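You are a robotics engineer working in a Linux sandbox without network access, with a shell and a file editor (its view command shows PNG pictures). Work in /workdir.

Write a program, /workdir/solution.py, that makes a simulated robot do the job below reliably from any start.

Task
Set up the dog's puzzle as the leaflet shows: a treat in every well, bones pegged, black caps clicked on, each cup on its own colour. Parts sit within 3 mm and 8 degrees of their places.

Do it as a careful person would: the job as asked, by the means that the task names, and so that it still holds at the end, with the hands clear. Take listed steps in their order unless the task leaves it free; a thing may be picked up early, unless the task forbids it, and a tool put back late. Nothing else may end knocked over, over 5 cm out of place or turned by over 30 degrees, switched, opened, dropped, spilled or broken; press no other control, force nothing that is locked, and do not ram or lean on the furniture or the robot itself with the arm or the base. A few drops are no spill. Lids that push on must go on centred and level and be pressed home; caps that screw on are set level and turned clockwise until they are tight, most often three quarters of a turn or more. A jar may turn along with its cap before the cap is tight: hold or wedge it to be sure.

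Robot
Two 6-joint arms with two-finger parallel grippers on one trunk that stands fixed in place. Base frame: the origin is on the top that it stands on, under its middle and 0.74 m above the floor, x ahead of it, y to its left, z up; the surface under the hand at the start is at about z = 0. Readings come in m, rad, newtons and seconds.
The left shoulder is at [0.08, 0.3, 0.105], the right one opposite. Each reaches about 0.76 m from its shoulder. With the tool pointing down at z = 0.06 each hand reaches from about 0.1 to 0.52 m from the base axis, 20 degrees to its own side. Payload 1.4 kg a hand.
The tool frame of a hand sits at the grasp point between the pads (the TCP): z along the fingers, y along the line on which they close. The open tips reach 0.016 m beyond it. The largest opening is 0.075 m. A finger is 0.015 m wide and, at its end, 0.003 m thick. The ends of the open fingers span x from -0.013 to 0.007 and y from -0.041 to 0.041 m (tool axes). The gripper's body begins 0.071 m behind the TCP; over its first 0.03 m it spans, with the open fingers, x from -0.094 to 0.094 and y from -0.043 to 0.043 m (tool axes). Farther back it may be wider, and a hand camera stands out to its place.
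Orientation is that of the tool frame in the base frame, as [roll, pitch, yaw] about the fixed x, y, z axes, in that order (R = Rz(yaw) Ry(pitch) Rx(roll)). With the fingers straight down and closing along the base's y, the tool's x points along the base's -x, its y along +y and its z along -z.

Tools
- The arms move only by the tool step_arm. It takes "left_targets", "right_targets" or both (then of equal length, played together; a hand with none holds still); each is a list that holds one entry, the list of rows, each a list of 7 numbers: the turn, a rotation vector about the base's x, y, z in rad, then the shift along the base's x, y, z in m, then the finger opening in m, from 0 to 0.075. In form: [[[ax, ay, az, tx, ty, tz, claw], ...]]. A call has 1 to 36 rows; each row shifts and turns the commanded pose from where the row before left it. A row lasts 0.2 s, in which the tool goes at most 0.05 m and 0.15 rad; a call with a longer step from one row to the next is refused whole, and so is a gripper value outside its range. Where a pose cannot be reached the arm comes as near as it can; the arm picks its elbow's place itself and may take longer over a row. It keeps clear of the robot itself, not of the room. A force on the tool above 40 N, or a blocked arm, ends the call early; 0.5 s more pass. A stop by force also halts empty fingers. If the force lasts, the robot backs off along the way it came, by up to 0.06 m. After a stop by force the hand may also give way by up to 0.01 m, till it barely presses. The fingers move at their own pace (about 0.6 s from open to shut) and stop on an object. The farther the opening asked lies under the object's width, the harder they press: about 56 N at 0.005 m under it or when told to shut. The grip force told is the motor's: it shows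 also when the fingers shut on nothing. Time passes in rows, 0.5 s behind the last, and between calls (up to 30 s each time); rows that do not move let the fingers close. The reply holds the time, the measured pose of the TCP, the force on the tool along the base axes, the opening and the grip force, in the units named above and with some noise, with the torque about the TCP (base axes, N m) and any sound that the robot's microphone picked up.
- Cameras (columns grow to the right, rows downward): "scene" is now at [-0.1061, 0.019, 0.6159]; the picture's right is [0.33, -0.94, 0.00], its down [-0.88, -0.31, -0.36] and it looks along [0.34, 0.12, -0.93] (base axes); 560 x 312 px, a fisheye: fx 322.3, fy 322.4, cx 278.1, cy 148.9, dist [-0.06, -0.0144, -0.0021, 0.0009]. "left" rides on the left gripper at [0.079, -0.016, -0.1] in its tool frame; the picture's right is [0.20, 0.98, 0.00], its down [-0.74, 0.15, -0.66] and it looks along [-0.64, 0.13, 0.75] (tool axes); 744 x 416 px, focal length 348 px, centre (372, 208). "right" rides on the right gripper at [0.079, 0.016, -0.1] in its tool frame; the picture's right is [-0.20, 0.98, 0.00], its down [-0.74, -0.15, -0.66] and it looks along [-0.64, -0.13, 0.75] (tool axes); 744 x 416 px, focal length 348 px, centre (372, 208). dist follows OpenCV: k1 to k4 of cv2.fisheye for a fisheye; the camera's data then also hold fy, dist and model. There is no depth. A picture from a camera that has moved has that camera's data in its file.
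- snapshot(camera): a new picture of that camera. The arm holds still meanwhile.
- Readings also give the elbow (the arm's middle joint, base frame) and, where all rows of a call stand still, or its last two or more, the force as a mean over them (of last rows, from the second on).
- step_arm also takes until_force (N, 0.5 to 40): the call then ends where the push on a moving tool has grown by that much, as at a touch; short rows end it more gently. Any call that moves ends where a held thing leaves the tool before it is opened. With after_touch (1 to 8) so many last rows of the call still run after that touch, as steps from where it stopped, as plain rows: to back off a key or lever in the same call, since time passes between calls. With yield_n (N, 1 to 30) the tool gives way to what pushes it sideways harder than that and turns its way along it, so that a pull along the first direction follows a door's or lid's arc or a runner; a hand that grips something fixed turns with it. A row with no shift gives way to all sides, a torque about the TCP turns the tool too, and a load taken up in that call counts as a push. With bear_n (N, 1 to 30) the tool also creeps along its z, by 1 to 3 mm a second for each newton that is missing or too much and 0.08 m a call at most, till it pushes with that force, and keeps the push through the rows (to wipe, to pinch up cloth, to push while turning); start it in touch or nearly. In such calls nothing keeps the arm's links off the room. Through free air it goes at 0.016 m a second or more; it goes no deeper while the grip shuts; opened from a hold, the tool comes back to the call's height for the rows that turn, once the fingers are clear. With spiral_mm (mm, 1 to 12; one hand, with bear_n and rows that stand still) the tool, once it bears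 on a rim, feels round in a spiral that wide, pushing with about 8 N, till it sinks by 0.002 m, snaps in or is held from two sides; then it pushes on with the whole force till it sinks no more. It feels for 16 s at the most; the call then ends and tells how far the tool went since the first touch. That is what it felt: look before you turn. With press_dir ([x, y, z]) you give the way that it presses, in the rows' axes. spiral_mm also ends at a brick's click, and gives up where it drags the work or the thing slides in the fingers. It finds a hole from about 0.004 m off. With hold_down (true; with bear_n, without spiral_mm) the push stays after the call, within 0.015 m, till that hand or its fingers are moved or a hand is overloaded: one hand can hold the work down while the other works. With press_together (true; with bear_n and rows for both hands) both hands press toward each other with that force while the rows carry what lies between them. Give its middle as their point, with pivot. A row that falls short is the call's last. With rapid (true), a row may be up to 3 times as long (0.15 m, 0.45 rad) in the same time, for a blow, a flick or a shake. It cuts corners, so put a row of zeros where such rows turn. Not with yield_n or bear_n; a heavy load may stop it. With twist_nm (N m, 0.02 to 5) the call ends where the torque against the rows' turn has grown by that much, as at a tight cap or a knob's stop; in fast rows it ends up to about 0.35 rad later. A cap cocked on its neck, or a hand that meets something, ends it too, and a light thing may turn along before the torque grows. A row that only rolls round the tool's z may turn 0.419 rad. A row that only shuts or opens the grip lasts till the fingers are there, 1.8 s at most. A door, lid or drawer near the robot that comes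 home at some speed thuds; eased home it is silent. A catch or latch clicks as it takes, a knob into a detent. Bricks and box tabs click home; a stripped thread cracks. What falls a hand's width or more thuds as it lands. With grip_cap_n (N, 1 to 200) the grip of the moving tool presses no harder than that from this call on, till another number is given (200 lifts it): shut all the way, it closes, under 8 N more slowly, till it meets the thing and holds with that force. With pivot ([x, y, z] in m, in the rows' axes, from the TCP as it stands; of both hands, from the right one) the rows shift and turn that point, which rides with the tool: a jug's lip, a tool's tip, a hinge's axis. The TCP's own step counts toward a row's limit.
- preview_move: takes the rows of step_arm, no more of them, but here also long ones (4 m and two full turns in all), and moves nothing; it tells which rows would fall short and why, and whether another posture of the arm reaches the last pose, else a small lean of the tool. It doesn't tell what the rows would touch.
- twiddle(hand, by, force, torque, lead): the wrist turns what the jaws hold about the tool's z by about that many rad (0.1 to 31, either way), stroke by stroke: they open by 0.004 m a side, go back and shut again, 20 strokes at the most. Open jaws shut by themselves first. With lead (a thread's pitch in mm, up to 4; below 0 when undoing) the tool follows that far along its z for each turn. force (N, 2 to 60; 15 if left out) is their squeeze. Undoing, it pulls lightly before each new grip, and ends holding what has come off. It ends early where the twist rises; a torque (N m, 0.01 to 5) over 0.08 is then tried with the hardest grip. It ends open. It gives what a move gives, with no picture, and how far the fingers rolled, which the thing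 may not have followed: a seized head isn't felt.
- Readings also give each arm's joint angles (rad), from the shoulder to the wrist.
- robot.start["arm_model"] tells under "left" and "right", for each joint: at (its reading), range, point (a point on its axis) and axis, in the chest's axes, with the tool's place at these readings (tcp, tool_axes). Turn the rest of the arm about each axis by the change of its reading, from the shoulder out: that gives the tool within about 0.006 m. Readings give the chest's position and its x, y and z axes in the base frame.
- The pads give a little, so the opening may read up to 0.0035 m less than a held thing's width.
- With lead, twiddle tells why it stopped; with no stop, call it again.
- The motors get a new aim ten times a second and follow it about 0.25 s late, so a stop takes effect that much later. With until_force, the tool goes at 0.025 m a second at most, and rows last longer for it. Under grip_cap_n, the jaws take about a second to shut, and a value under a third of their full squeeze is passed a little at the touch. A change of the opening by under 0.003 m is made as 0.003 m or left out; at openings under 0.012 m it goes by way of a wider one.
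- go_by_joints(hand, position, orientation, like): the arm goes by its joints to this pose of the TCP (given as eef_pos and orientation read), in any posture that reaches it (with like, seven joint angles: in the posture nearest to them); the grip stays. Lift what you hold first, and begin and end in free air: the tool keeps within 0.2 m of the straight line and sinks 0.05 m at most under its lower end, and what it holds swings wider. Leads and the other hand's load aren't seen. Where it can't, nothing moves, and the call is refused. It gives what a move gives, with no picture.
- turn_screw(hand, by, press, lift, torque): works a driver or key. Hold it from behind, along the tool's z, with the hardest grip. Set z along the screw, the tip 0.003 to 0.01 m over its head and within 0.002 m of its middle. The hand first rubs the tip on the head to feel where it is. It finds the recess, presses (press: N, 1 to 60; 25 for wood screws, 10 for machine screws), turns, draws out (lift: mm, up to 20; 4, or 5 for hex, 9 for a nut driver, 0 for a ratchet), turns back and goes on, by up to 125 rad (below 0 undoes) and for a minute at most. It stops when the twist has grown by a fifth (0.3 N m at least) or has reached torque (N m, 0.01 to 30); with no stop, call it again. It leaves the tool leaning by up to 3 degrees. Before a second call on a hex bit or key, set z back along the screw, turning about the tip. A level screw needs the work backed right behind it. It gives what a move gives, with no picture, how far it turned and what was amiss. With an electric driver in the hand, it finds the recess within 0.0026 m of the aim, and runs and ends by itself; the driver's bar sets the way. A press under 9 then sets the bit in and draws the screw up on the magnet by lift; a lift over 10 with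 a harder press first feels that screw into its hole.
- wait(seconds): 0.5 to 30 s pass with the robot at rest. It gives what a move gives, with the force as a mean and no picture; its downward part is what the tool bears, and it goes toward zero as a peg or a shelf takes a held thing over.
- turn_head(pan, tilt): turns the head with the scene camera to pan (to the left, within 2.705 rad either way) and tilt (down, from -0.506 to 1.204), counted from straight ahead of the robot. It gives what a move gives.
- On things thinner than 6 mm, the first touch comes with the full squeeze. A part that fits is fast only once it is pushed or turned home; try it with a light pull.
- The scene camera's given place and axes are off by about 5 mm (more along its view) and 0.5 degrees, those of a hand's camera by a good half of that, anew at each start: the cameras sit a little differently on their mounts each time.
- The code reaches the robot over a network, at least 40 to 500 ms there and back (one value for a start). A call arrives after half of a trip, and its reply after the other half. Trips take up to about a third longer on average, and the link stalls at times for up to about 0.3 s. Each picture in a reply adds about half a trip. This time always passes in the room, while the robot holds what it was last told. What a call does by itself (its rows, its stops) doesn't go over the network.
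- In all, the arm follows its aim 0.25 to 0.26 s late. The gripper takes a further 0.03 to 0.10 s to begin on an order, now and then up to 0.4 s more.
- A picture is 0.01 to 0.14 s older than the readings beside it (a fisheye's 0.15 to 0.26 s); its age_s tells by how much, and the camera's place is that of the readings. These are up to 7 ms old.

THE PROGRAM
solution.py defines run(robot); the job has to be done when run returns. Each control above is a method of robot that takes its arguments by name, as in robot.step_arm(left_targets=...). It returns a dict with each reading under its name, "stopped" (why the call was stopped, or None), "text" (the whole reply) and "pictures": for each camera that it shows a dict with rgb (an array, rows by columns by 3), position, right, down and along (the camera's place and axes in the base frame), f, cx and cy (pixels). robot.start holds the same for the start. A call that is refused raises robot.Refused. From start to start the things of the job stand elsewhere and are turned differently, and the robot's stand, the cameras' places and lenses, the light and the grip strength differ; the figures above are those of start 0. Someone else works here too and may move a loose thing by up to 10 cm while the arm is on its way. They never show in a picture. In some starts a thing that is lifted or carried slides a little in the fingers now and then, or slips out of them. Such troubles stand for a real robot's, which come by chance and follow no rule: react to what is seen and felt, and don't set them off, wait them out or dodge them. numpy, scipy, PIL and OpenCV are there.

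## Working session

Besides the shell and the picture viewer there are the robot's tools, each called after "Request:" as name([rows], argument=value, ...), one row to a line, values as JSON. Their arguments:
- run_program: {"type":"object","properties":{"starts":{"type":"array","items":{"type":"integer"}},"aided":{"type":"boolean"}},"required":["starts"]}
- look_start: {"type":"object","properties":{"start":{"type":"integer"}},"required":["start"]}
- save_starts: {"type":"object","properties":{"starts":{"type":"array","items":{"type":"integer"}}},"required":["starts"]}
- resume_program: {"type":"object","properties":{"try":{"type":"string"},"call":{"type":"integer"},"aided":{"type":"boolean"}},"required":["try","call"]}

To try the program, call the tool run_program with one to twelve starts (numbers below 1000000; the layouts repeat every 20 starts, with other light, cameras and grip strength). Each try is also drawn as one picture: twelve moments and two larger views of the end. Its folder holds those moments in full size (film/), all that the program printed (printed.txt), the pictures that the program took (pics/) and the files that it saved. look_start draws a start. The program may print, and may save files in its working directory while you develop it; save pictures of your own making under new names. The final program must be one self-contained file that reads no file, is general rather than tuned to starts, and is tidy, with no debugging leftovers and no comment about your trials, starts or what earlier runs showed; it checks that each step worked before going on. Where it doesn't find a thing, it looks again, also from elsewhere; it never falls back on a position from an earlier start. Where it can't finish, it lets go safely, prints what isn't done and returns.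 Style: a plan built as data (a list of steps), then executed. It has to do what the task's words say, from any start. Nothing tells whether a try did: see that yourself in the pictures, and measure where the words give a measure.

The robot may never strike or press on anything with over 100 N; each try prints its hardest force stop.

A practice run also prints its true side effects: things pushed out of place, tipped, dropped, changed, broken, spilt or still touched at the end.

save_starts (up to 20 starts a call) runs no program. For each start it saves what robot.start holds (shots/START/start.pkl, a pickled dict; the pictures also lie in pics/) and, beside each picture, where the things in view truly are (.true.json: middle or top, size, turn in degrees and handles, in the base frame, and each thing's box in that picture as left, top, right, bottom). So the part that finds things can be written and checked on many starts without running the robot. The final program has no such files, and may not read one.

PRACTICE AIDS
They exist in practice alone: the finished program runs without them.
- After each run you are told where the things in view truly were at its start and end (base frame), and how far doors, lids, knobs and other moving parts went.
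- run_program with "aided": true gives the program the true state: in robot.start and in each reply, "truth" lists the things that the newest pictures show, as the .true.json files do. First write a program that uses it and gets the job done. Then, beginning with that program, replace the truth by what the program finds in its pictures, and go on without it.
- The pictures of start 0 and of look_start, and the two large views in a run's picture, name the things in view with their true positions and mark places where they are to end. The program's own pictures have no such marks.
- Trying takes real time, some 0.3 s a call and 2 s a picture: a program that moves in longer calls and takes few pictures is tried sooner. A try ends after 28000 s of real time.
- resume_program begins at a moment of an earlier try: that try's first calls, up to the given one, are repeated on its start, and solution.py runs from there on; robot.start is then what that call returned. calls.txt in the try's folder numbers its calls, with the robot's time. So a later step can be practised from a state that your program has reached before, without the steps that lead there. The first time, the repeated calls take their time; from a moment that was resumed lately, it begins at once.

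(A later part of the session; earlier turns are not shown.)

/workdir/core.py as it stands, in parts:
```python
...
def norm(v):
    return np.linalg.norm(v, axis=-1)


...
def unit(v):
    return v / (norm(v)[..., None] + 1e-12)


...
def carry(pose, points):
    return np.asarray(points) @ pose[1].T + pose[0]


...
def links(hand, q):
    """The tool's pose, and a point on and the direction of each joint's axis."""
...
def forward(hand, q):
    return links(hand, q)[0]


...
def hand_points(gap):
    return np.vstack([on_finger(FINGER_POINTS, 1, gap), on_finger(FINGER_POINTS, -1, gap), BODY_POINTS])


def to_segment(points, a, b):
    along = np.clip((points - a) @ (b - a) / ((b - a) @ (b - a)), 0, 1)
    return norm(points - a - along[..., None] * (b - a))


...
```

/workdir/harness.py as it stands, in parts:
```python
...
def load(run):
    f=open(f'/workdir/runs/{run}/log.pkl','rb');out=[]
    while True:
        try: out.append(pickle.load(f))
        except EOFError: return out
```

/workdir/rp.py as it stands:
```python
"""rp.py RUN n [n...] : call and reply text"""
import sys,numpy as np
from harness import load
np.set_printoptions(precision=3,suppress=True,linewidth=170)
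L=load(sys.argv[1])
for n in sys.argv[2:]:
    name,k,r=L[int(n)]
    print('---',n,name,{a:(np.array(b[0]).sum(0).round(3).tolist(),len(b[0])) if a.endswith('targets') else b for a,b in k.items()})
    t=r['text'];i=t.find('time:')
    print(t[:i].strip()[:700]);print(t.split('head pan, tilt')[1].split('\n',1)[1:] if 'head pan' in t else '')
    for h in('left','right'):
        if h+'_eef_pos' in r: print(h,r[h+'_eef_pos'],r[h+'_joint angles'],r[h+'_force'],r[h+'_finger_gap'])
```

```bash
cd /workdir; sed -n 1,300p src/g_job.py
```

```text
# ------------------------------------------------------------------------------------ the plan

@dataclass(eq=False)
class Step:
    """One part and its seat, which is given in the board's frame."""
    name: str
    kind: Kind
    seat: np.ndarray
    entry: float            # how far above its seat the part meets the board or what is on it
    push: float = 0.0       # N to bring it home
    fall: float = 0.0       # how far it sinks by itself when it is let go
    sunk: float = 0.0       # how much of its height is then out of sight
    bone: "Step" = None     # the bone that it goes on or through
    snapped: bool = False
    done: bool = False


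def make_plan(ring_colours):
    """The leaflet's steps, in its order."""
    wells = sorted([(well, 0.0) for well in BONE_WELLS] + [(ring, COLLAR_HEIGHT) for ring in RINGS], key=lambda w: (-w[0][0], w[0][1]))
    treats = [Step(f"treat {i}", TREAT, well - Z * 0.012, entry=0.021 + rim, fall=0.018 + rim)
              for i, (well, rim) in enumerate(wells, 1)]
    bones = [Step(f"bone {i}", BONE, post + Z * 0.012, entry=POST_HEIGHT, push=4.0) for i, post in enumerate(POSTS, 1)]
    caps = [Step(f"cap {i}", CAP, post + Z * 0.034, entry=0.011, push=20.0, bone=bone)
            for i, (post, bone) in enumerate(zip(POSTS, bones), 1)]
    pegs = [Step(f"peg {i}", PEG, hole + Z * 0.0075, entry=0.0185, push=4.0, sunk=0.018, bone=bone)
            for i, (hole, bone) in enumerate(zip(PEG_HOLES, bones), 1)]
    cups = [Step(f"{colour} cup", CUPS[colour], RINGS[ring_colours.index(colour)] + Z * 0.021, entry=COLLAR_HEIGHT, push=3.0, sunk=0.005)
            for colour in CUP_COLOURS]
    return treats + bones + caps + pegs + cups


# ------------------------------------------------------------------------------------- the job

class Job:
    PARKED, ACROSS = 2.35, -0.45    # the arms' bearings for the head camera's pictures
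    HOVER = 0.012
    SURE = 0.4                      # the score of a fit that can be trusted
    ATTEMPTS = 10

    def __init__(self, robot):
        self.robot = robot
        self.arms = [Arm(robot, hand) for hand in SIDE]
        self.board = self.outline = self.table = self.head = None
        self.plan, self.loose, self.refuted, self.calibrated = [], [], [], []
        self.move = None            # the move for which a part was last taken
        self.stale = True           # whether things may have moved since the last survey

    # What is where

    def seat(self, step, board=None):
        return chain(board or self.board, (step.seat, np.eye(3)))

    def seated(self):
        return [Part(step.kind, self.seat(step), doubt=0.0) for step in self.plan if step.done]

    def room(self, without=None):
        fixtures = [(post, POST_RADIUS, POST_HEIGHT) for post in POSTS] + [(ring, COLLAR_RADIUS, COLLAR_HEIGHT) for ring in RINGS]
        columns = [[*carry(self.board, foot)[:2], radius, BOARD_TOP + height, True] for foot, radius, height in fixtures]
        others = [part for part in self.loose if part.score > 0.3 and not (without and overlap(part, without))]
        for part in self.seated() + others:
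            columns += part.columns()
        return Room(np.array(columns + self.table.columns), self.table.boxes + [board_box(self.board)], [])

    def head_view(self, bearing):
        for arm in sorted(self.arms, key=lambda arm: -arm.q[0]):
            self.park(arm, bearing)
        self.robot.wait(seconds=0.5)
        view = View(self.robot.snapshot(camera="scene")["pictures"]["scene"], self.head)
        for arm in self.arms:
            hide_arm(view, arm.hand, arm.q)
        return view

    def survey(self, thorough=False):
        """Finds the board and the loose parts with the head camera."""
        if self.table is None:
            self.robot.turn_head(pan=0.0, tilt=1.05)
        views = [self.head_view(bearing) for bearing in (self.ACROSS, self.PARKED)[not thorough:]][::-1]
        if self.table is None:
            self.learn_table(views)
            views = [view.seen_from(self.head) for view in views]
        else:
            self.find_board_again(views[0])
        self.loose, self.stale = [], False
        for part in sorted((part for view in views for part in self.spot(view)), key=lambda part: -part.score):
            if not any(overlap(part, other) for other in self.loose if other.kind is part.kind):
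                self.loose.append(part)
        keep('survey', views[0], self.loose, self)  #D

    def learn_table(self, views):
        found = find_board(views[0])
        if found is None:
            raise Trouble("the board is not in view")
        self.outline = board_outline(found[1])
        fit = fit_board(views[0], self.outline, found[0], spread(0.02, 0.02, 0.006, 0.009, 0.009, 0.1), 10, (-0.04, 0, 0.04))
        self.board = level_pose(fit.pose, BOARD_TOP)
        self.head = camera_seen(views[0], fit, self.board)[0]
        self.table = Table([view.seen_from(self.head) for view in views], self.board)
        self.plan = make_plan(found[1])
        log('board', self.board[0] * 1000, np.degrees(heading(self.board[1][:, 0])), fit.score)  #D

    def find_board_again(self, view):
        """Follows the board if it has been shifted."""
        view, prior = self.without_parts(view), spread(0.05, 0.05, 0.0005, 0.003, 0.003, 0.2)
        here = fit_board(view, self.outline, self.board, prior, 4)
        if here.score < self.SURE:
            there = fit_board(view, self.outline, self.board, prior, 64, np.arange(-0.4, 0.41, 0.05))
            here = max(here, there, key=lambda fit: fit.score)
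        d = difference(here.pose, self.board); log(' board again %.2f' % here.score, d[:3] * 1000, np.degrees(d[3:]))  #D
        if here.score > self.SURE and norm(carry(here.pose, POSTS + RINGS) - carry(self.board, POSTS + RINGS)).max() > 0.003:
            self.board = level_pose(here.pose, BOARD_TOP)

    def spot(self, view):
        """The parts that a view may show; a spot where a close look found nothing counts for less."""
        parts = spot_parts(view, self.table, self.board, self.seated(), untouched=self.move is None)
        for part in parts:
            part.score *= 0.5 ** sum(overlap(part, other) and part.kind is other.kind for other in self.refuted)
        return parts

    def search(self, kind):
        """Looks over the table with the hand cameras, first at doubtful spots, till a part of this kind shows."""
        hints = sorted((part for part in self.loose if part.kind is kind), key=lambda part: -part.score)
        grid = MAP[::20, ::20][(self.table.top & ~self.table.trunk)[::20, ::20]]
        grid = grid[(np.minimum(*(norm(grid - arm_base(hand)) for hand in SIDE)) < 0.56) & (grid[:, 0] > 0)]
        targets = np.vstack([part.pose[0] for part in hints] + sorted(grid, key=lambda point: norm(point - self.board[0])))
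        while len(targets):
            target, targets = targets[0], targets[1:]
            arm = self.nearest_arm(target)
            q = self.viewpoint(arm, target, 0.22)
            if q is None:
                continue
            self.use(arm)
            try:
                self.travel(arm, q)
            except NoWay:
                continue
            view = arm.look()
            spots = sorted((part for part in self.spot(view) if part.kind is kind and norm(part.pose[0] - view.pose[0]) < 0.4),
                           key=lambda part: -part.score)
            keep('survey', view, spots, self)  #D
            for spot in spots[:4]:
                part = measure(view, spot, 0.012, self.table, self.board)
                log('  search %.2f %.2f' % (spot.score, part.score), part.pose[0] * 1000)  #D
                if part.score > self.SURE and not any(overlap(part, other) for other in self.seated() if other.kind is kind):
                    self.loose = [other for other in self.loose if not overlap(part, other)] + [part]
                    return
            targets = targets[~view.shows(view.project(targets), border=30) | (norm(targets - view.pose[0]) > 0.33)]

    # Getting about

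    def travel(self, arm, goal, without=None):
        """Takes an arm by a free way to a pose or to joint angles."""
        q = arm.joints(goal) if isinstance(goal, tuple) else goal
        if q is None:
            raise NoWay(f"a pose is out of the {arm.hand} arm's reach")
        points = hand_points(max(arm.gap, arm.opening))
        if arm.held:
            corners = arm.held.kind.shape.corners
            points = np.vstack([points, carry(arm.held.pose, corners[::len(corners) // 60])])
        arm.sweep(route(arm, q, self.room(without), points))

    def park(self, arm, bearing=PARKED):
        goal = tucked(arm, bearing, 0.3, 0.21)
        if np.abs(goal - arm.q).max() < 0.06:
            return
        if self.table is None:
            arm.sweep([tucked(arm, -arm.q[0]), goal])
        else:
            self.travel(arm, goal)

    def use(self, arm):
        """Gets the other arm out of the way, and this one calibrated."""
        for other in self.arms:
            if other is not arm:
                self.park(other)
        if arm not in self.calibrated:
            self.calibrate(arm)
            self.calibrated.append(arm)

    def viewpoints(self, arm, target, distances):
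        """Postures from which the hand camera looks at a point: (joints, distance)."""
        room, points = self.room(), hand_points(FULL_GAP)
        eye, camera_axes = arm.calibration.mount
        for yaw, lean in product(np.arange(-1.5, 1.6, 0.375), np.arange(-0.2, 0.9, 0.2)):
            axes = tool_axes(heading(target - arm_base(arm.hand)) + yaw, lean)
            for distance in distances:
                pose = target - axes @ (eye + camera_axes @ unit(Z - 0.2 * Y) * distance), axes
                q = arm.joints(pose, 0.15)
                if q is not None and q[0] < 1.9 and pose[0][2] > 0.12 and room_to_spare(room, arm, q, points).min() > 0.04:
                    yield q, distance
                    break

    def viewpoint(self, arm, target, least=0.17):
        """The joints for a close look at a point, or None."""
        options = self.viewpoints(arm, target, np.arange(least, 0.42, 0.02))
        return min(options, key=lambda option: option[1] + 0.02 * abs(option[0][5]), default=[None])[0]

    def nearest_arm(self, point):
        return min(self.arms, key=lambda arm: norm(point - arm_base(arm.hand)))

    def calibrate(self, arm):
        """Looks at the board from the postures that tell most about the arm."""
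        calibration = arm.calibration
        options = list(self.viewpoints(arm, self.board[0], np.arange(0.22, 0.6, 0.04)))

        def gain(option):
            slopes, noise = calibration.slopes(option[0]), calibration.SCATTER * (1 + (option[1] / 0.3) ** 4)
            return np.linalg.slogdet(noise + slopes @ np.linalg.solve(calibration.information, slopes.T))[1] \
                - np.linalg.slogdet(noise)[1]

        for attempt in range(14):
            seen = len(calibration.sightings)
            if seen == 7 or not options:
                break
            option = max(options, key=gain if seen else lambda option: -option[1])
            options = [other for other in options if other is not option]
            arm.opening = (FULL_GAP, 0.03)[attempt % 2]
            self.travel(arm, option[0])
            view = arm.look()
            arm.fit_mount(view)
            view.pose = chain(arm.pose, calibration.mount)
            fit = fit_board(self.without_parts(view), self.outline, self.board, spread(*[0.03] * 3, *[0.1] * 3),
                            72 if seen < 2 else 30, np.arange(-0.09, 0.1, 0.03))
            if fit.score > 0.35:
                calibration.sightings.append((arm.q, *camera_seen(view, fit, self.board)))
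                calibration.update()
            log(' calib', arm.hand, '%.2f' % fit.score, difference(fit.pose, self.board)[:3] * 1000)  #D
        if len(calibration.sightings) < 4:
            raise Trouble(f"the {arm.hand} camera doesn't make out the board")

    def without_parts(self, view, but=None):
        """The view with the seated parts masked; for a look at one of them, only those that stand higher."""
        view = view.seen_from(view.pose)
        for step in self.plan:
            if step.done and step is not but and step.kind not in (TREAT, BONE if but else None):
                view.hide(carry(self.seat(step), step.kind.shape.corners), margin=3)
        return view

    # Choosing a move

    def stations(self, part):
        flips = (0, np.pi) if part.kind.reversible and part.tilt > 1 else (0,)
        return [Station(part.kind, (part.pose[0], part.pose[1] @ about_x(flip)), self.room(part)) for flip in flips]

    def goal(self, step, part=None):
        """The station where the step's part is let go."""
        return Station(step.kind, shifted(self.seat(step), Z * step.fall), self.room(part), step.entry - step.fall + self.HOVER, step)

    def free_spots(self, kind, without):
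        """Flat places with room for a part and the hand round it."""
        room, radius = self.room(without), norm(kind.shape.corners[:, :2]).max()
        room.boxes = room.boxes[1:]
        spots = MAP[::15, ::15][(~grown(~self.table.top | self.table.clutter, 51))[::15, ::15]]
        spots = spots[(spots[:, 0] > 0.1) & (within(self.table.mat, spots, -radius - 0.015) | ~within(self.table.mat, spots, radius + 0.02))]
        spots[:, 2] = MAT_TOP * within(self.table.mat, spots)
        return [spot for spot in spots if min(r.distances(spot[None] + Z * 0.005, floor=-1)[0] for r in (room, TRUNK)) > radius + 0.022]

    def stopovers(self, part, axes_options):
        room = self.room(part)
        spots = [spot for spot in self.free_spots(part.kind, part) if min(norm(spot - arm_base(hand)) for hand in SIDE) < 0.45]
        spots = spots[::1 + len(spots) * len(axes_options) // 400]
        return [(Station(part.kind, resting(part.kind, spot, axes), room), norm(spot - part.pose[0]) + 0.2 * (spot[2] == 0))
                for spot in spots for axes in axes_options]

    def choose_move(self, part, step):
        """The move that seats the part, or else one that leaves it better placed."""
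        kind, sources = part.kind, self.stations(part)
        goal = self.goal(step, part)
        best = cheapest(best_move(self.arms, source, goal) for source in sources)
        log('  direct %.2f' % best.cost)  #D
        if best.cost > 3.0 and kind is not PEG:
            relay = best_relay(self.arms, sources, self.stopovers(part, attitudes(kind, False)), goal)
            log('  relay %.2f' % relay.cost)  #D
            relay.cost += 0.5
            best = cheapest([best, relay])
        if best.cost > 5.5 and kind.round:
            sides = self.stopovers(part, [lying(kind, yaw) for yaw in np.arange(8) * np.pi / 4])
            onward = goal if kind is PEG else min(
                (stop for stop, _ in self.stopovers(part, [np.eye(3)])),
                key=lambda stop: min(least_strains(arm, stop, goal).min() for arm in self.arms))
            relay = best_relay(self.arms, sources, sides, onward)
            log('  relay lying %.2f' % relay.cost)  #D
            relay.cost += 2.0
            best = cheapest([best, relay])
        return best if np.isfinite(best.cost) else None

    def choose_part(self, step):
        """The handiest of the likeliest loose parts of the step's kind. Looks again, and from elsewhere, if there is none."""
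        def likely():
            return [part for part in self.loose if part.kind is step.kind and part.score > self.SURE]

        if not likely():
            self.survey(thorough=True)
        if not likely():
            self.search(step.kind)
        if not likely():
            raise Trouble(f"no {step.kind.name} is to be seen")
        goal, least = self.goal(step), min(0.6, max(part.score for part in likely()))
```

```bash
cd /workdir; sed -n 301,600p src/g_job.py; cat sv.py t.py t2.py ed.py lg.sh
```

```text
        return min((part for part in likely() if part.score >= least),
                   key=lambda part: min(least_strains(arm, source, goal).min() for arm in self.arms for source in self.stations(part)))

    # Handling parts

    def inspect(self, arm, part):
        """Updates a part from a close look."""
        view = arm.look()
        found = measure(view, part, 0.006 + 1.5 * part.doubt, self.table, self.board)
        keep('inspect', view, [found], self)  #D
        log('  seen', found.kind.name, '%.2f' % found.score, found.pose[0] * 1000, 'tilt %d' % np.degrees(found.tilt), 'moved', (found.pose[0] - part.pose[0]) * 1000)  #D
        if found.score < self.SURE:
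            self.refuted.append(part)
            self.loose.remove(part)
            raise Trouble(f"the {part.kind.name} is not where it was seen")
        part.pose, part.score, part.doubt = found.pose, 1.0, 0.002

    def take(self, part, step):
        """Looks at a part from above its grasp, and lifts it. Gives the move that it was taken for."""
        move = self.choose_move(part, step)
        for _ in range(4):
            arm = move.arm if move else self.nearest_arm(part.pose[0])
            self.use(arm)
            arm.opening = move.width + FINGER_PLAY + 2 * part.doubt if move else FULL_GAP
            self.travel(arm, backed_off(move.take, RISE) if move else self.viewpoint(arm, part.pose[0]))
            self.inspect(arm, part)
            move = self.choose_move(part, step)
            if move is None:
                self.refuted.append(part)
                raise Trouble(f"no arm can move the {part.kind.name}")
            miss = difference(backed_off(move.take, RISE), arm.pose)
            if move.arm is arm and norm(miss[:3]) < 0.02 and norm(miss[3:]) < 0.35:
                break
        else:
            raise Trouble(f"the looks at the {part.kind.name} don't agree")
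        log('  take', arm.hand, 'grasp', move.grasp, 'cost %.2f' % move.cost, 'q', arm.q)  #D
        arm.opening = move.width + FINGER_PLAY
        arm.slide(backed_off(move.take, 0.025))
        arm.settle(move.take, within=0.0015)
        self.move = move
        self.grip(arm, part, move.width)
        arm.rise(RISE)
        return move

    def grip(self, arm, part, width):
        pose = chain(inverse(arm.pose), part.pose)
        arm.set_fingers(0.0, rows=5, grip_cap_n=part.kind.squeeze)
        log('  grip gap %.1f' % (arm.gap * 1000), 'in hand', pose[0] * 1000, arm.reply[arm.hand + '_finger_force'])  #D
        if not width - 0.005 < arm.gap < width + 0.003:
            raise Trouble(f"the fingers missed the {part.kind.name}")
        arm.held = Part(part.kind, (pose[0] * [1, 0, 1], pose[1]))
        self.loose.remove(part)

    def release(self, arm, rise=RISE, width=0.0):
        arm.held = None
        arm.set_fingers(max(arm.gap, width) + FINGER_PLAY)
        arm.rise(rise)

    def look_at_held(self, arm):
        """Measures how the part sits in the fingers. Gives the view, with the part masked."""
        view = arm.look()
        found = measure_held(view, arm.calibration.mount, arm.held)
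        keep('held', view, [Part(found.kind, chain(arm.pose, found.pose))], self)  #D
        d = difference(found.pose, arm.held.pose); log('  held %.2f' % found.score, d[:3] * 1000, np.degrees(d[3:]))  #D
        if found.score > 0.3:
            arm.held = found
        view.hide(carry(chain(arm.pose, arm.held.pose), arm.held.kind.shape.corners), margin=3)
        return view

    def tool_for(self, arm, pose):
        """The tool pose that gives the held part a pose; a round part keeps its spin."""
        axes = arm.pose[1] @ arm.held.pose[1]
        axes = swing(axes[:, 2], pose[1][:, 2]) @ axes if arm.held.kind.round else pose[1]
        return chain((pose[0], axes), inverse(arm.held.pose))

    def set_down(self, move):
        arm, kind = move.arm, move.arm.held.kind
        self.travel(arm, shifted(move.leave, Z * RISE))
        self.look_at_held(arm)
        tool = self.tool_for(arm, move.goal.pose)
        arm.slide(shifted(tool, Z * 0.015))
        arm.settle(tool, within=0.0015)
        self.release(arm)
        part = Part(kind, move.goal.pose, 1.0, 0.005)
        self.loose.append(part)
        return part

    def board_in(self, view):
        """The board as a hand camera's view shows it."""
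        fit = fit_board(self.without_parts(view), self.outline, self.board, spread(0.003, 0.003, 0.0015, 0.006, 0.006, 0.015), 16)
        d = difference(fit.pose, self.board); log('  board %.2f %d' % (fit.score, fit.count), d[:3] * 1000, np.degrees(d[3:]))  #D
        keep('board', view, [(self.outline, fit.pose)], self)  #D
        if fit.score < 0.3:
            raise Trouble("the board is not where it was seen")
        return fit.pose

    def seated_in(self, view, step, board):
        """The fit of a part that should be on its seat."""
        shape, seat, view = step.kind.shape, self.seat(step, board), self.without_parts(view, step)

        def outline(eye):
            samples = shape(eye)
            return samples[samples[:, 2] > shape.low[2] + step.sunk - 1e-4]

        if step.kind.round:
            shifts, scores = search_shifts(view, outline, seat, 24)
            start = view.on_plane(view.project(seat[0]) + shifts[scores.argmax()], seat[0][2]), seat[1]
        else:
            start = max(((seat[0], about_z(yaw) @ seat[1]) for yaw in np.arange(-0.36, 0.37, 0.03)),
                        key=lambda pose: search_shifts(view, outline, pose, 2)[1].max())
        fit = fit_outline([view], outline, start, spread(0.002, 0.002, 0.001, 0.01, 0.01, 0.1), (8, 5, 3, 2, 2))
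        d = difference(fit.pose, seat); log('  seated', step.name, '%.2f %d' % (fit.score, fit.count), d[:3] * 1000, np.degrees(d[3:]))  #D
        keep('after', view, [Part(step.kind, fit.pose)], self)  #D
        return fit

    def line_up(self, arm, step):
        """Brings the held part just over its seat. Gives the tool's pose there, and the seat's offset from a turned bone."""
        for look in range(3 if step.push else 1):
            view = self.look_at_held(arm)
            board = self.board_in(view)
            seat = wanted = self.seat(step, board)
            if step.bone:
                bone = self.seated_in(view, step.bone, board)
                if bone.score < 0.25:
                    raise Trouble(f"{step.bone.name} is not in its place")
                seat = carry(bone.pose, step.seat - step.bone.seat), board[1]
                wanted = bone.pose[0] + board[1] @ (step.seat - step.bone.seat), board[1]
            tool, tip = self.tool_for(arm, seat), carry(arm.held.pose, -Z * step.kind.half)
            miss = norm((carry(tool, tip) - carry(arm.pose, tip))[:2])
            log('  miss %.1f' % (miss * 1000))  #D
            if look and miss < 0.001:
                break
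            arm.settle(shifted(tool, Z * (step.entry + 0.003)), tip, within=0.0007 if step.push else 0.0012)
        return tool, (wanted[0] - seat[0]) * [1, 1, 0]

    def insert(self, arm, step, tool, offset):
        """Takes the held part down to its seat. Tells whether it got there."""
        def short():
            return (arm.pose[0] - tool[0])[2] - step.fall

        def bear(force, *more, **options):
            log('   short', difference(arm.pose, tool)[:3] * 1000)  #D
            arm.bear(force, min(int(max(short(), 0.008) / 0.002) + 3, 36), *more, **options)
            log('   then ', difference(arm.pose, tool)[:3] * 1000)  #D

        if not step.push:
            arm.slide(shifted(tool, Z * step.fall), pace=0.003)
            return short() < 0.003
        arm.heard = ""
        bear(min(step.push, 4.0))
        if short() > max(step.entry - 0.004, 0.0045):
            if step.kind in CUPS.values():
                return False
            bear(8.0, spiral_mm=4)
            if short() > step.entry - 0.005:
                return False
        if short() > 0.004 and norm(offset) > 0.001:
            bear(3.0, offset + 0.003 * unit(offset))
        if step.kind is CAP:
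            for force in (step.push, 30.0, 30.0):
                if "snap" not in arm.heard:
                    bear(force)
            bear(1.0)
            step.snapped = "snap" in arm.heard or short() < -0.001
            return step.snapped
        if short() > 0.0035:
            bear(step.push + 3.0)
        return short() < 0.0035 and norm((arm.pose[0] - tool[0] - offset)[:2]) < 0.006

    def check(self, arm, step):
        """Whether the hand's camera shows the step's part on its seat."""
        view = arm.look()
        masked = view.seen_from(view.pose)
        if step.kind is not TREAT:
            masked.hide(carry(self.seat(step), step.kind.shape.corners), margin=3)
        board = self.board_in(masked)
        if step.kind is TREAT:
            keep('after', view, [Part(TREAT, self.seat(step, board))], self)  #D
            return well_is_filled(view, self.seat(step, board), board[0][2] + step.seat[2] + step.entry - TREAT.half)
        fit = self.seated_in(view, step, board)
        miss = difference(fit.pose, self.seat(step, board))
        least, play = (0.4, 0.0027) if step.kind in CUPS.values() else (0.25, 0.004)
        return fit.score > least and norm(miss[:2]) < play and abs(miss[2]) < 0.0035 and (step.kind.round or abs(miss[5]) < 0.25)

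    def put(self, move, step):
        arm = move.arm
        self.travel(arm, shifted(move.leave, Z * move.goal.rise))
        for _ in range(4):
            tool, offset = self.line_up(arm, step)
            if self.insert(arm, step, tool, offset):
                break
            arm.rise(tool[0][2] + step.entry + self.HOVER - arm.pose[0][2])
        else:
            raise Trouble(f"the {step.kind.name} doesn't go in")
        self.release(arm, 0.02)
        step.done = self.check(arm, step)
        arm.rise(0.02)
        if not step.done:
            raise Trouble(f"the {step.kind.name} is not on its seat")

    # Going through the plan

    def carry_out(self, step):
        keep('step', step, None, self)  #D
        if self.move and self.move.goal.step is step and step.kind is not CAP or step.snapped:
            self.travel(self.move.arm, self.viewpoint(self.move.arm, self.seat(step)[0]))
            step.done = self.check(self.move.arm, step)
            if step.done:
                return
        part = self.choose_part(step)
        for _ in range(4):
            move = self.take(part, step)
            if move.goal.step:
                return self.put(move, step)
            part = self.set_down(move)
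        raise Trouble(f"the {step.kind.name} doesn't come to lie handily")

    def let_go(self):
        """Frees the hands; a part that is still held goes back where it was taken."""
        for arm in self.arms:
            if arm.opening == 0 and (arm.held is None or arm.gap < self.move.width - 0.006):
                self.release(arm, 0.03, self.move.width)
            if arm.adrift:
                arm.rise(0.03)
            if arm.held:
                self.set_down(Move(0.0, arm, self.move.grasp, self.move.source, self.move.source))

    def attempt(self, step=None):
        """Carries out a step, or just gets its bearings; looks and tries again where that goes wrong."""
        for _ in range(self.ATTEMPTS):
            try:
                if self.stale:
                    self.let_go()
                    self.survey(thorough=self.table is None)
                if step:
                    self.carry_out(step)
                return True
            except (Trouble, self.robot.Refused) as trouble:
                print(f"{step.name if step else 'survey'}: {trouble}")
                self.stale = True
                self.troubles = getattr(self, 'troubles', 0) + 1  #D
                if self.troubles > MOST_TROUBLES: return False  #D
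        return False

    def run(self):
        if self.attempt():
            all(self.attempt(step) for step in self.plan if not step.done)
        left = [step.name for step in self.plan if not step.done]
        if left or not self.plan:
            print("Not done:", ", ".join(left) or "everything")
        try:
            self.let_go()
            for arm in self.arms:
                self.park(arm)
        except (Trouble, self.robot.Refused) as trouble:
            print(f"The arms are not parked: {trouble}")


def run(robot):
    Job(robot).run()
"""offline survey test"""
from kv import *
from surv import views_of
from harness import load
class R: pass
def job_of(run):
    r=R();r.start=load(run)[0][2];job=Job(r);V,T=views_of(run);it=iter(V);job.head_view=lambda b:next(it);job.survey(True)
    for a in job.arms: a.q=tucked(a,2.35,.3,.21)
    return job,V,T
if __name__=='__main__':
  ims=[]
  for run in sys.argv[1:]:
    job,V,T=job_of(run);K=job.loose
    tr={id(p) for p in K for t in T if kind_of(t) is p.kind and norm(p.pose[0][:2]-t['centre'][:2])<.028}
    print(run,len(job.table.boxes),' | '.join(' '.join('%d%s'%(p.score*100,'' if id(p) in tr else '?') for p in [p for p in K if p.kind is k][:KIT[k]+2]) for k in KIT))
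    v=V[1].seen_from(job.head);im=tile(('survey',0,packed(v),K,None,None))
    for m,c in ((job.table.clutter,(0,0,255)),(within(job.table.mat,MAP),(0,255,0))):
        for ct in cv2.findContours(np.uint8(m),cv2.RETR_LIST,cv2.CHAIN_APPROX_NONE)[0]: cv2.polylines(im,[np.int32(v.project(MAP[ct[:,0,1],ct[:,0,0]]+Z*.005)*1.33)],True,c,1)
    ims.append(im)
  sheet(ims[:6],2)
from dev import *
from surv import views_of
from harness import load,unpack
core.log=print
class R: pass
run=sys.argv[1];r=R();r.start=load(run)[0][2];job=Job(r);V,T=views_of(run);V=iter(V)
job.head_view=lambda b:next(V)
t=time.time();job.survey(True);print('survey',time.time()-t)

for a in job.arms: a.q=tucked(a,2.35,.3,.21);print(len(list(job.viewpoints(a,job.board[0],np.arange(.22,.6,.04)))))
for s in job.plan:
    t=time.time();p=job.choose_part(s);m=job.choose_move(p,s);t1=time.time();a=m.arm
    q=a.joints(shifted(m.take,Z*RISE));n1=len(route(a,q,job.room(),hand_points(.05)));a.q=q
    q=a.joints(shifted(m.leave,Z*m.goal.rise));n2=len(route(a,q,job.room(p),hand_points(.03)));a.q=q
    print(s.name,p.pose[0]*1000,a.hand,m.grasp,'%.2f'%m.cost,m.goal.pose[0]*1000,n1,n2,'t %.1f %.1f'%(t1-t,time.time()-t1))
    job.loose.remove(p);s.done=True
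from dev import *
from surv import views_of
from harness import load,unpack
class R: pass
run=sys.argv[1];r=R();r.start=load(run)[0][2];job=Job(r);V,T=views_of(run);V=iter(V)
job.head_view=lambda b:next(V)
job.survey(True)
for a in job.arms: a.q=tucked(a,2.35,.3,.21)
for s in job.plan:
    p=job.choose_part(s);m=job.choose_move(p,s)
    if m is None:
        print(s.name,p.pose[0]*1000,p.score,[(o.kind.name,o.pose[0]*1000,round(o.score,2)) for o in job.loose if o is not p and o.score>.22 and norm(o.pose[0]-p.pose[0])<.06],'clutter',min(norm(np.array(job.table.columns)[:,:2]-p.pose[0][:2])))
        src=job.stations(p)[0];print([min(src.hold(a,g)[0] for g in range(len(src.grasps.costs))) for a in job.arms],[src.strains(a).min() for a in job.arms])
    job.loose.remove(p);s.done=True
def sub(f,a,b,n=1):
    f='/workdir/src/'+f if '/' not in f else f
    s=open(f).read();assert a in s,(f,a);open(f,'w').write(s.replace(a,b,n))
def between(f,a,b,new):
    f='/workdir/src/'+f if '/' not in f else f
    s=open(f).read();i=s.index(a);j=s.index(b,i+1) if b else len(s);open(f,'w').write(s[:i]+new+s[j:])
#!/bin/bash
# lg.sh RUN [from [to]]
awk -v a=${2:-0} -v b=${3:-99999} '{n=$1;gsub(/[\[\]]/,"",n); if(n+0>=a && n+0<=b) print}' runs/$1/log.txt | grep -v "${X:-settle\|options\|calib\|direct\|  held\|  board\|resync\|  well}" | cut -c1-${W:-170}
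```

```bash
cd /workdir; cat pr.py pr2.py; cat nb.py; cat harness.py surv.py kv.py kv2.py
```

```text
from dev import *
import glob,re,collections
D=[d for f in sorted(glob.glob('runs/018*/probe.pkl')) for d in pickle.load(open(f,'rb')) if d]
if __name__=='__main__':
    print(len(D))

def boundary():
    out=[]
    for h,gap,path,text in D:
        m=re.search(r'\(row (\d+): ([^;]*);',text)
        if not m: out.append((h,gap,path[-1],'ok'));continue
        i=int(m[1])-1
        out.append((h,gap,(path[i]+path[i-1])/2,m[2] if i>12 else 'early '+m[2]))
    return out
def nearest(h,q,gap):
    pose,j,_=links(h,q);P=hand_points(gap);own=carry(pose,P);s=SIDE[h]
    pr={'ownplate':Room(np.zeros((0,5)),[TRUNK.boxes[s<0]],[]),'otherplate':Room(np.zeros((0,5)),[TRUNK.boxes[s>0]],[]),'foot':Room(np.zeros((0,5)),[],TRUNK.rods[:1]),'mast':Room(np.zeros((0,5)),[],TRUNK.rods[1:2]),
        'owncol':Room(np.zeros((0,5)),[],[TRUNK.rods[2+(s<0)]]),'othercol':Room(np.zeros((0,5)),[],[TRUNK.rods[2+(s>0)]])}
    d={k:r.distances(own,floor=-1) for k,r in pr.items()};d['upper']=to_segment(own,j[1],j[2])-.047
    k=min(d,key=lambda k:d[k].min());i=d[k].argmin();return k,d[k][i],P[i],own[i]*[1,s,1]
if __name__=='__main__':
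    B=boundary();print(collections.Counter(b[3] for b in B));G=collections.defaultdict(list)
    for h,gap,q,why in B:
        k,d,p,o=nearest(h,q,gap);part='finger' if p[2]>-.0705 and abs(p[0])<.06 and p[2]!=-.071 else 'camera' if p[0]>.05 else 'rail' if p[2]>-.11 else 'back'
        G[why[:34],k,part].append(d*1000)
    for k in sorted(G): print(k,len(G[k]),np.percentile(G[k],[0,25,50,75,100]))
from pr import *
from scipy.optimize import least_squares
B=boundary()
def body_points(p):
    rail=[*product(np.linspace(-p['rx'],p['rf'],9),np.linspace(-p['ry'],p['ry'],7),[-p['rz']]),*product(np.linspace(-p['rx'],p['rf'],5),np.linspace(-p['ry'],p['ry'],5),[-.1])]
    cam=list(product((p['c0'],p['c1']),np.linspace(-p['cy'],p['cy'],5),np.linspace(-p['cz0'],-p['cz1'],3)))
    back=list(product((-p['b0'],-.03,p['b1']),(-.04,0,.04),(-.13,-.16,-.2)))
    return np.array(rail+cam+back)
P0=dict(rx=.094,rf=.01,ry=.06,rz=.071,c0=.062,c1=.096,cy=.032,cz0=.087,cz1=.122,b0=.09,b1=.03,cs=0.,
 px=.06,phx=.033,phy=.105,ph=.053,pm=.005,colr=.04,colh=.105,ur=.047,uo=0.,ul=0.,fr=.055,fh=.01,fm=0.,mr=.035,mx0=0.,mx1=-.128,shr=.04,shx=.0,shz=.0,fing=0.)
N=list(P0);pre=[]
for h,gap,q,why in B:
    pose,j,dirs=links(h,q);pre.append((h,pose,j,dirs,np.vstack([on_finger(FINGER_POINTS,s,gap) for s in(1,-1)]),why=='ok'))
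def parts(p,h,pose,j,dirs,F,body):
    s=SIDE[h];body=body.copy();body[body[:,0]>.05,1]-=s*p['cs'];own=carry(pose,np.vstack([F,body]));x,y,z=own.T;d={}
    d['plate']=outside(abs(x-p['px'])-p['phx'],abs(abs(y)-.3)-p['phy'],z-p['ph'])-p['pm']
    d['col']=outside(np.hypot(x-.06,abs(y)-.3)-p['colr'],z-p['colh'])-p['pm']
    d['foot']=outside(np.hypot(x,y)-p['fr'],z-p['fh'])-p['pm']
    d['mast']=to_segment(own,np.array([p['mx0'],0,.05]),np.array([p['mx1'],0,.5]))-p['mr']
    u=unit(j[2]-j[1]);f=np.cross(dirs[1],u);d['upper']=to_segment(own,j[1]+u*p['ul']+f*p['uo'],j[2]+f*p['uo'])-p['ur']
    c=j[1]+unit(j[1]-j[0])*p['shx']+Z*p['shz'];d['shoulder']=norm(own-c)-p['shr']
    b=arm_base('left' if s<0 else 'right');c=b+level(-s*2.35)*(.02+p['shx'])+Z*p['shz'];d['oshoulder']=norm(own-c)-p['shr']
    for k in d: d[k][:len(F)]-=p['fing']
    return d
def res(v,show=False):
    p=dict(zip(N,v));body=body_points(p);r=[];G=collections.defaultdict(list)
    for h,pose,j,dirs,F,ok in pre:
        d=parts(p,h,pose,j,dirs,F,body);k=min(d,key=lambda k:d[k].min());e=d[k].min()*1000;r.append(min(e,0) if ok else e)
        if show:
            i=d[k].argmin()-len(F);G[k,'finger' if i<0 else 'rail' if i<88 else 'cam' if i<118 else 'back'].append(r[-1])
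    if show:
        for k in sorted(G): print(k,len(G[k]),np.percentile(G[k],[0,10,50,90,100]))
    return np.concatenate([r,(v-np.array(list(P0.values())))*60])
v=np.array(list(P0.values()))
for sc in (6,2): v=least_squares(res,v,loss='soft_l1',f_scale=sc,diff_step=None,x_scale=.005,max_nfev=25).x
res(v,True);print({k:round(x*1000,1) for k,x in zip(N,v.tolist())})
"""near-base feasibility map"""
from dev import *
import core
job=state('016_start2',9)
for a in job.arms: a.q=tucked(a,2.35,.3,.21)
job.loose=[];job.table.columns=[]
def feas(kind,x,y,axes=np.eye(3)):
    g=job.table.heights(np.array([x,y,0]),job.board)[0];p=Part(kind,resting(kind,np.array([x,y,g]),axes),1,.002)
    out=[]
    for a in job.arms:
        c=np.inf
        for s in job.stations(p):
            for g in np.argsort(s.strains(a).min(1)+s.grasps.costs):
                if s.strains(a)[g].min()+s.grasps.costs[g]>=c: break
                c=min(c,s.hold(a,g)[0]+s.grasps.costs[g])
        out.append(c)
    return out
if __name__=='__main__':
  ys=np.arange(-.04,-.52,-.02)
  print('   ',' '.join('%4d'%(y*1000) for y in ys))
  for x in np.arange(.2,0,-.02):
    print('%3d'%(x*1000+.5),' '.join('   #' if TRUNK.distances(np.array([[x,y,.01]]),floor=-1)[0]<.01 else '   .' if min(c)>50 else '%3.1f%s'%(min(max(min(c),0),9.9),'lr'[np.argmin(c)]) for y in ys for c in [feas(CAP,x,y)]))
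"""Development only: logs every call and reply."""
import time,pickle,zlib,numpy as np,cv2,traceback,sys
def pack(r):
    r=dict(r);r['pictures']={c:{**p,'rgb':cv2.imencode('.png',p['rgb'],[cv2.IMWRITE_PNG_COMPRESSION,1])[1]} for c,p in r.get('pictures',{}).items()};return r
def unpack(r):
    r=dict(r);r['pictures']={c:{**p,'rgb':cv2.imdecode(p['rgb'],1)} for c,p in r.get('pictures',{}).items()};return r
class Spy:
    def __init__(s,robot):
        s.r=robot;s.start=robot.start;s.Refused=robot.Refused;s.f=open('log.pkl','wb');s.n=0;s.note('start',{},pack(robot.start));s.truth=robot.start.get('truth');s.all=list(s.truth or [])
    def note(s,*a): pickle.dump(a,s.f);s.f.flush()
    def __getattr__(s,name):
        def call(**k):
            t=time.time();r=getattr(s.r,name)(**k);s.n+=1;s.note(name,k,pack({**r,"wall":(t,time.time())}))
            if r.get('truth'): s.truth=r['truth'];s.all+=s.truth
            return r
        return call
def load(run):
    f=open(f'/workdir/runs/{run}/log.pkl','rb');out=[]
    while True:
        try: out.append(pickle.load(f))
        except EOFError: return out
from dims import *
from harness import *
def views_of(run):
    L=load(run);last=None;V=[];T={}
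    for n,k,r in L:
        if 'left_joint angles' in r: last=r
        if len(V)<2:
            for t in r.get('truth') or []: T[(t['name'],tuple(t['centre']))]=t
        if n=='snapshot' and k['camera']=='scene' and len(V)<2:
            v=View(unpack(r)['pictures']['scene'])
            for h in SIDE: hide_arm(v,h,np.delete(last[f'{h}_joint angles'],2))
            V.append(v)
    return V,list(T.values())
if __name__=='__main__':
  ims=[]
  for run in sys.argv[1:]:
    V,T=views_of(run);V=V[::-1];t0=time.time()
    p,cols=find_board(V[0]);f=fit_board(V[0],board_outline(cols),p,spread(.02,.02,.006,.009,.009,.1),10,(-.04,0,.04))
    board=level_pose(f.pose,BOARD_TOP);cam=camera_seen(V[0],f,board)[0]
    for v in V: v.pose=cam
    tb=Table(V,board);t1=time.time()
    F=sorted([p for v in V for p in spot_parts(v,tb,board,KIT)],key=lambda p:-p.score);K=[]
    for p in F:
        if p.score>.2 and not any(overlap(p,o) for o in K): K.append(p)
    print(run,'mat',(tb.mat[0][0]-board[0])*1000,tb.mat[1]*1000,np.degrees(heading(tb.mat[0][1][:,0])).round(1),len(tb.boxes),len(tb.columns),round(t1-t0,1),round(time.time()-t1,1))
    for k in KIT: print('   ',k.name,' '.join('%.2f'%p.score for p in K if p.kind is k),end=';')
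    print()
    im=np.uint8(from_above(V[0],.018)[0][...,::-1]).copy()
    for m,c in ((tb.top,(255,255,255)),(tb.clutter,(0,0,255)),(within(tb.mat,MAP),(0,255,0))): cv2.drawContours(im,cv2.findContours(np.uint8(m),cv2.RETR_LIST,cv2.CHAIN_APPROX_NONE)[0],-1,c,1)
    for p in K:
        c=(int((MAP_Y[0]-p.pose[0][1])/CELL),int((MAP_X[0]-p.pose[0][0])/CELL));cv2.circle(im,c,9,(0,255,255),1);cv2.putText(im,p.kind.name[:2]+'%d'%(p.score*100),(c[0]+6,c[1]-6),0,.36,(255,255,255),1)
    ims.append(im)
  sheet(ims,2)
"""kv.py run tags [from to] : sheet of kept views"""
from dev import *
from dims import sheet
def tile(k,size=260,full=False):
    tag,n,v,things,truth,board=k;v=unpacked(v)
    items=[(t.kind.shape,t.pose) if isinstance(t,Part) else t for t in things]
    if full or tag in('board','survey'):
        s=-1 if v.fisheye is None else 1.33;h,w=v.hidden.shape;M=np.array([[s,0,w-1 if s<0 else 0],[0,s,h-1 if s<0 else 0.]]);dim=(744,416)
    else:
        ctr=v.project(items[0][1][0]);r=max(np.abs(v.project(carry(items[0][1],things[0].kind.shape.corners))-ctr).max()+14,55);s=size/2/r
        M=np.array([[-s,0,size/2+s*ctr[0]],[0,-s,size/2+s*ctr[1]]]);dim=(size,size)
    im=cv2.warpAffine(np.uint8(v.rgb[...,::-1]),M,dim,flags=cv2.INTER_CUBIC)
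    if tag=='survey':
        for t in things:
            if t.score>.22: q=np.int32(M@[*v.project(t.pose[0]),1]);cv2.putText(im,t.kind.name[:2]+'%d'%(t.score*100),(int(q[0])+4,int(q[1])-5),0,.36,(0,255,255),1);cv2.circle(im,tuple(map(int,q)),1,(255,0,255),-1)
    elif DOTS:
      for shape,pose in items:
        for q in cast(v,shape,pose)[1]: cv2.circle(im,tuple(map(int,(M@[*q,1])*16)),10,(255,255,0),-1,cv2.LINE_AA,4)
    cv2.putText(im,f'{n} {tag}',(3,13),0,.45,(0,255,255),1)
    return im
DOTS=not os.environ.get('ND')
if __name__=='__main__':
    a=sys.argv;lo,hi=(int(a[3]),int(a[4])) if len(a)>4 else (0,1e9);full=bool(os.environ.get('FULL'))
    K=[k for r in a[1].split(',') for k in kept(r) if k[0] in a[2].split(',') and lo<=k[1]<=hi]
    if os.environ.get('KIND'): K=[k for k in K if isinstance(k[3][0],Part) and os.environ['KIND'] in k[3][0].kind.name]
    big=full or any(k[0] in('board','survey') for k in K)
    sheet([tile(k,full=big) for k in K[:6 if big else 24]],2 if big else 6)
"""kv2.py run:n[,run:n...] [tag]: sheet of chosen kept views, with and without dots"""
import kv
from kv import *
T=[];cache={}
for it in sys.argv[1].split(','):
    r,n=it.split(':');cache.setdefault(r,None);cache[r]=cache[r] or kept(r)
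    for k in cache[r]:
        if k[1]==int(n) and k[0] in (sys.argv[2] if len(sys.argv)>2 else 'inspect'):
            for d in (False,True): kv.DOTS=d;T.append(tile(k))
sheet(T,6)
```

```bash
cd /workdir; time python3 pr2.py; ./lg.sh 017_start17 | grep -n '!!' | head -20
```

```text
('col', 'rail') 1 [-0.1 -0.1 -0.1 -0.1 -0.1]
('foot', 'finger') 27 [-2.3 -1.2  0.   0.9  1.7]
('foot', 'rail') 8 [-2.9 -2.3  0.2  2.8  3.4]
('mast', 'back') 5 [-2.3 -1.6 -0.3  1.4  2.2]
('mast', 'cam') 25 [-4.9 -1.6  0.   2.6  4.5]
('mast', 'finger') 1 [-1.4 -1.4 -1.4 -1.4 -1.4]
('mast', 'rail') 21 [-7.  -5.5  0.5  3.7  5.4]
('oshoulder', 'cam') 4 [-2.2 -1.6  0.7  1.9  2. ]
('oshoulder', 'rail') 4 [-6.2 -5.3 -1.3 17.6 24.9]
('plate', 'cam') 10 [-0.6 -0.1  0.   0.8  1.2]
('plate', 'finger') 227 [-9.3 -4.5  0.   4.   6.9]
('plate', 'rail') 20 [-8.1 -2.3  0.   4.8  6.4]
('shoulder', 'back') 2 [-13.8 -13.1 -10.2  -7.3  -6.6]
('shoulder', 'cam') 18 [-2.6 -1.   0.   2.8  3.7]
('shoulder', 'rail') 2 [-2.2 -2.  -1.2 -0.5 -0.3]
('upper', 'back') 1 [-7.2 -7.2 -7.2 -7.2 -7.2]
('upper', 'cam') 72 [-5.5 -2.4  0.   2.3  5.5]
('upper', 'finger') 25 [-3.6 -3.   0.6  4.8  6.7]
('upper', 'rail') 67 [-8.7 -3.7  0.   3.7  6.7]
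{'rx': 91.1, 'rf': -1.2, 'ry': 61.4, 'rz': 59.5, 'c0': 74.0, 'c1': 90.6, 'cy': 11.5, 'cz0': 105.3, 'cz1': 133.4, 'b0': 88.0, 'b1': -35.3, 'cs': 18.1, 'px': 60.1, 'phx': 42.6, 'phy': 111.4, 'ph': 63.6, 'pm': -3.2, 'colr': 33.1, 'colh': 105.4, 'ur': 34.3, 'uo': 19.1, 'ul': 6.7, 'fr': 56.1, 'fh': 55.8, 'fm': -0.0, 'mr': 30.1, 'mx0': 15.8, 'mx1': -192.3, 'shr': 47.8, 'shx': -7.2, 'shz': 24.5, 'fing': -1.4}
9:[33] !! treat 1: the fingers missed the treat
14:[43] !! treat 1: the treat is not where it was seen
28:[85] !! treat 2: the right arm stopped: out of reach
49:[133] !! treat 4: the right arm stopped: out of reach
54:[146] !! treat 4: the right arm stopped: out of reach
59:[158] !! treat 4: the right arm stopped: out of reach
72:[185] !! treat 5: the right arm stopped: out of reach
77:[197] !! treat 5: the right arm stopped: out of reach
82:[209] !! treat 5: the right arm stopped: out of reach
83:[209] !! Not done: treat 5, treat 6, treat 7, treat 8, bone 1, bone 2, cap 1, cap 2, peg 1, peg 2, purple cup, yellow cup, red cup, green cup
real	1m46.672s
user	1m49.775s
sys	0m0.104s
```

```bash
cd /workdir; ./lg.sh 017_start17 0 160 | cut -c1-200; python3 rp.py 017_start17 85 133 | cut -c1-600 | grep -i "reach\|step_arm" | cut -c1-500
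```

```text
[9] board [256.4  13.4  39. ] 0.10981165026876386 0.8241108272419532
[9] == treat 1 cpu 3
[27]     truth-found [7.8 5.3 0.4] tilt 0
[27]   seen treat 0.87 [193.2 375.7  17.6] tilt 1 moved [-9.8 -1.5 -0.4]
[29]     truth-found [7.4 4.1 0.1] tilt 0
[29]   seen treat 0.87 [193.6 376.9  17.9] tilt 1 moved [0.4 1.1 0.4]
[29]   take left grasp 15 cost -0.01 q [-0.5 -0.4  2.3  1.1  1.7  0.8]
[33]   grip gap 0.0 in hand [-1.2  0.6 15.7] 16.9
[33] !! treat 1: the fingers missed the treat
[38] == treat 1 cpu 13
[41]     truth-found [-121.3  290.3   -8.9] tilt 0
[43]     truth-found [-113.8  176.7  -41.1] tilt 0
[43]   seen treat 0.11 [201.8 -14.7  50.1] tilt 89 moved [  9.7 -12.7   2.1]
[43] !! treat 1: the treat is not where it was seen
[47] == treat 1 cpu 18
[50]     truth-found [-121.8  290.9   -8.7] tilt 0
[52]     truth-found [3.5 4.1 0.6] tilt 0
[52]   seen treat 0.78 [227.5 285.9  17.4] tilt 0 moved [-5.6  1.  -0.6]
[52]   take left grasp 15 cost -0.30 q [ 0.1 -0.4  2.3  1.1  1.5 -0.7]
[55]   grip gap 20.3 in hand [-2.3 -0.2 14.4] 6.5
[58]     truth-found [-2.4  6.1  1.4] tilt 1
[58]   miss 3.8
[63]     truth-found [0.  7.5 0.6] tilt 0
[64] == treat 2 cpu 20
[83]     truth-found [-0.7  2.8 -1.3] tilt 0
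[83]   seen treat 0.49 [ 88.7 159.2  10.3] tilt 0 moved [-0.6  2.4  1.3]
[83]   take right grasp 15 cost -0.23 q [ 1.5  0.8  1.   1.2  1.5 -0.3]
[85] !! treat 2: the right arm stopped: out of reach
[91] == treat 2 cpu 28
[94]     truth-found [2.9 4.4 1. ] tilt 0
[94]   seen treat 0.83 [302.1 271.6  17. ] tilt 0 moved [-5.2  0.7 -1. ]
[94]   take left grasp 15 cost -0.21 q [ 0.1 -0.1  2.1  1.1  1.4 -1.2]
[97]   grip gap 21.1 in hand [-2.3  0.8 14.2] 3.1
[100]     truth-found [0.4 6.8 2. ] tilt 1
[100]   miss 4.3
[107]     truth-found [1.1 6.  0.6] tilt 0
[108] == treat 3 cpu 30
[110]     truth-found [7.3 5.5 0.2] tilt 0
[110]   seen treat 0.88 [171.7 324.5  17.8] tilt 1 moved [-9.2 -0.6 -0.2]
[110]   take left grasp 13 cost 0.40 q [-0.6 -0.3  2.3  1.3  1.5  0.7]
[115]   grip gap 20.3 in hand [-3.2 -0.5 13.7] 6.2
[119]     truth-found [-0.6  6.2  1.5] tilt 1
[119]   miss 3.5
[125]     truth-found [-0.4  6.4 -0.4] tilt 0
[126] == treat 4 cpu 31
[131]     truth-found [-1.5  3.  -1.1] tilt 0
[131]   seen treat 0.45 [ 89.5 159.   10.1] tilt 0 moved [0.2 2.1 1.1]
[131]   take right grasp 16 cost -0.24 q [ 1.5  0.5  1.4  0.9  1.5 -0. ]
[133] !! treat 4: the right arm stopped: out of reach
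[140] == treat 4 cpu 36
[143]     truth-found [-1.1  3.2 -1.3] tilt 0
[143]   seen treat 0.45 [ 89.1 158.8  10.3] tilt 0 moved [-0.2  1.9  1.3]
[143]   take right grasp 16 cost -0.24 q [ 1.5  0.5  1.4  0.9  1.5 -0. ]
[146] !! treat 4: the right arm stopped: out of reach
[153] == treat 4 cpu 40
[156]     truth-found [-1.7  3.1 -1.2] tilt 0
[156]   seen treat 0.46 [ 89.7 158.9  10.2] tilt 0 moved [0.5 2.1 1.2]
[156]   take right grasp 16 cost -0.24 q [ 1.5  0.5  1.4  0.9  1.5 -0. ]
[158] !! treat 4: the right arm stopped: out of reach
--- 85 step_arm {'right_targets': ([-0.001, 0.001, 0.001, -0.001, 0.003, -0.025, 0.34], 10)}
--- 133 step_arm {'right_targets': ([-0.001, -0.001, -0.001, 0.001, 0.005, -0.025, 0.34], 10)}
```

```bash
cd /workdir; python3 -c "
from dev import *
from harness import load
L=load('017_start17')
for n in (85,133,146,185):
    r=L[n][2];print(r['text'].split('head pan, tilt')[1][:900]);print(r['left_joint angles'],r['right_joint angles'],r['right_eef_pos'])
    q=np.delete(r['right_joint angles'],2);pose=forward('right',q);P=carry(pose,hand_points(.034));ql=np.delete(r['left_joint angles'],2);j=links('left',ql)[1]
    c=j[1]+unit(j[1]-j[0])*-.007+Z*.0245
    print((norm(P-c).min()-.048)*1000, hand_points(.034)[norm(P-c).argmin()]*1000, to_segment(P,j[1],j[2]).min()*1000)
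"
```

```text
: [-0.002, 1.052]
[-2.309, 0.03, 0.0, 1.449, 1.344, 1.587, 0.002] [1.506, 0.778, 0.0, 1.065, 1.131, 1.484, -0.232] [0.0855, 0.155, 0.0409]
31.09586546891109 [-94.  12. -71.] 85.55902788330211
: [-0.002, 1.052]
[-2.313, 0.023, 0.0, 1.447, 1.346, 1.581, -0.005] [1.494, 0.583, 0.0, 1.426, 0.768, 1.527, 0.023] [0.0868, 0.1566, 0.0358]
39.821482052778954 [-94.  60. -71.] 92.36444109068404
: [-0.002, 1.052]
[-2.311, 0.023, 0.0, 1.443, 1.346, 1.581, -0.005] [1.491, 0.592, 0.0, 1.428, 0.759, 1.491, -0.082] [0.0874, 0.1575, 0.032]
42.86576308704189 [-94.  36. -71.] 96.69640322524751
: [-0.002, 1.052]
[-2.311, 0.016, 0.0, 1.449, 1.344, 1.585, -0.005] [1.499, 0.579, 0.0, 1.433, 0.766, 1.518, 0.028] [0.0831, 0.1555, 0.0357]
41.60318288722276 [-94.  60. -71.] 93.78518710539677
```

```bash
cd /workdir; python3 -c "
from dev import *
from harness import load
L=load('017_start17')
for n in (85,133,146,185):
    r=L[n][2];print(r['text'][:700].split('time')[0]);print([l for l in r['text'].split('\n') if 'reach' in l])
    q=np.delete(r['right_joint angles'],2);pose,j,d=links('right',q);print(j*1000)
"
```

```text
["right hand out of reach, approached as far as the arm can: row 4 (row 4: the arm would meet the robot's body; short by 0.007 m and 0.0 rad)"]
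[[  60.  -300.   105. ]
 [  61.3 -280.   105. ]
 [  73.3  -95.1  293.1]
 [  89.6  156.4  285. ]
 [  90.4  168.8  212. ]
 [  90.4  168.8  212. ]]

["right hand out of reach, approached as far as the arm can: row 5 (row 5: the arm would meet the robot's body; short by 0.006 m and 0.0 rad)"]
[[  60.  -300.   105. ]
 [  61.5 -280.1  105. ]
 [  72.7 -135.1  325.4]
 [  91.7  111.4  275.8]
 [  93.7  137.7  206.6]
 [  93.7  137.7  206.6]]

["right hand out of reach, approached as far as the arm can: row 2 (row 2: the arm would meet the robot's body; short by 0.006 m and 0.017 rad)"]
[[  60.  -300.   105. ]
 [  61.6 -280.1  105. ]
 [  73.3 -133.2  324.1]
 [  93.   112.7  271.7]
 [  95.1  138.9  202.5]
 [  95.1  138.9  202.5]]

["right hand out of reach, approached as far as the arm can: row 5 (row 5: the arm would meet the robot's body; short by 0.007 m and 0.0 rad)"]
[[  60.  -300.   105. ]
 [  61.4 -280.1  105. ]
 [  71.8 -136.   326. ]
 [  89.5  110.6  275.6]
 [  91.4  136.8  206.4]
 [  91.4  136.8  206.4]]
```

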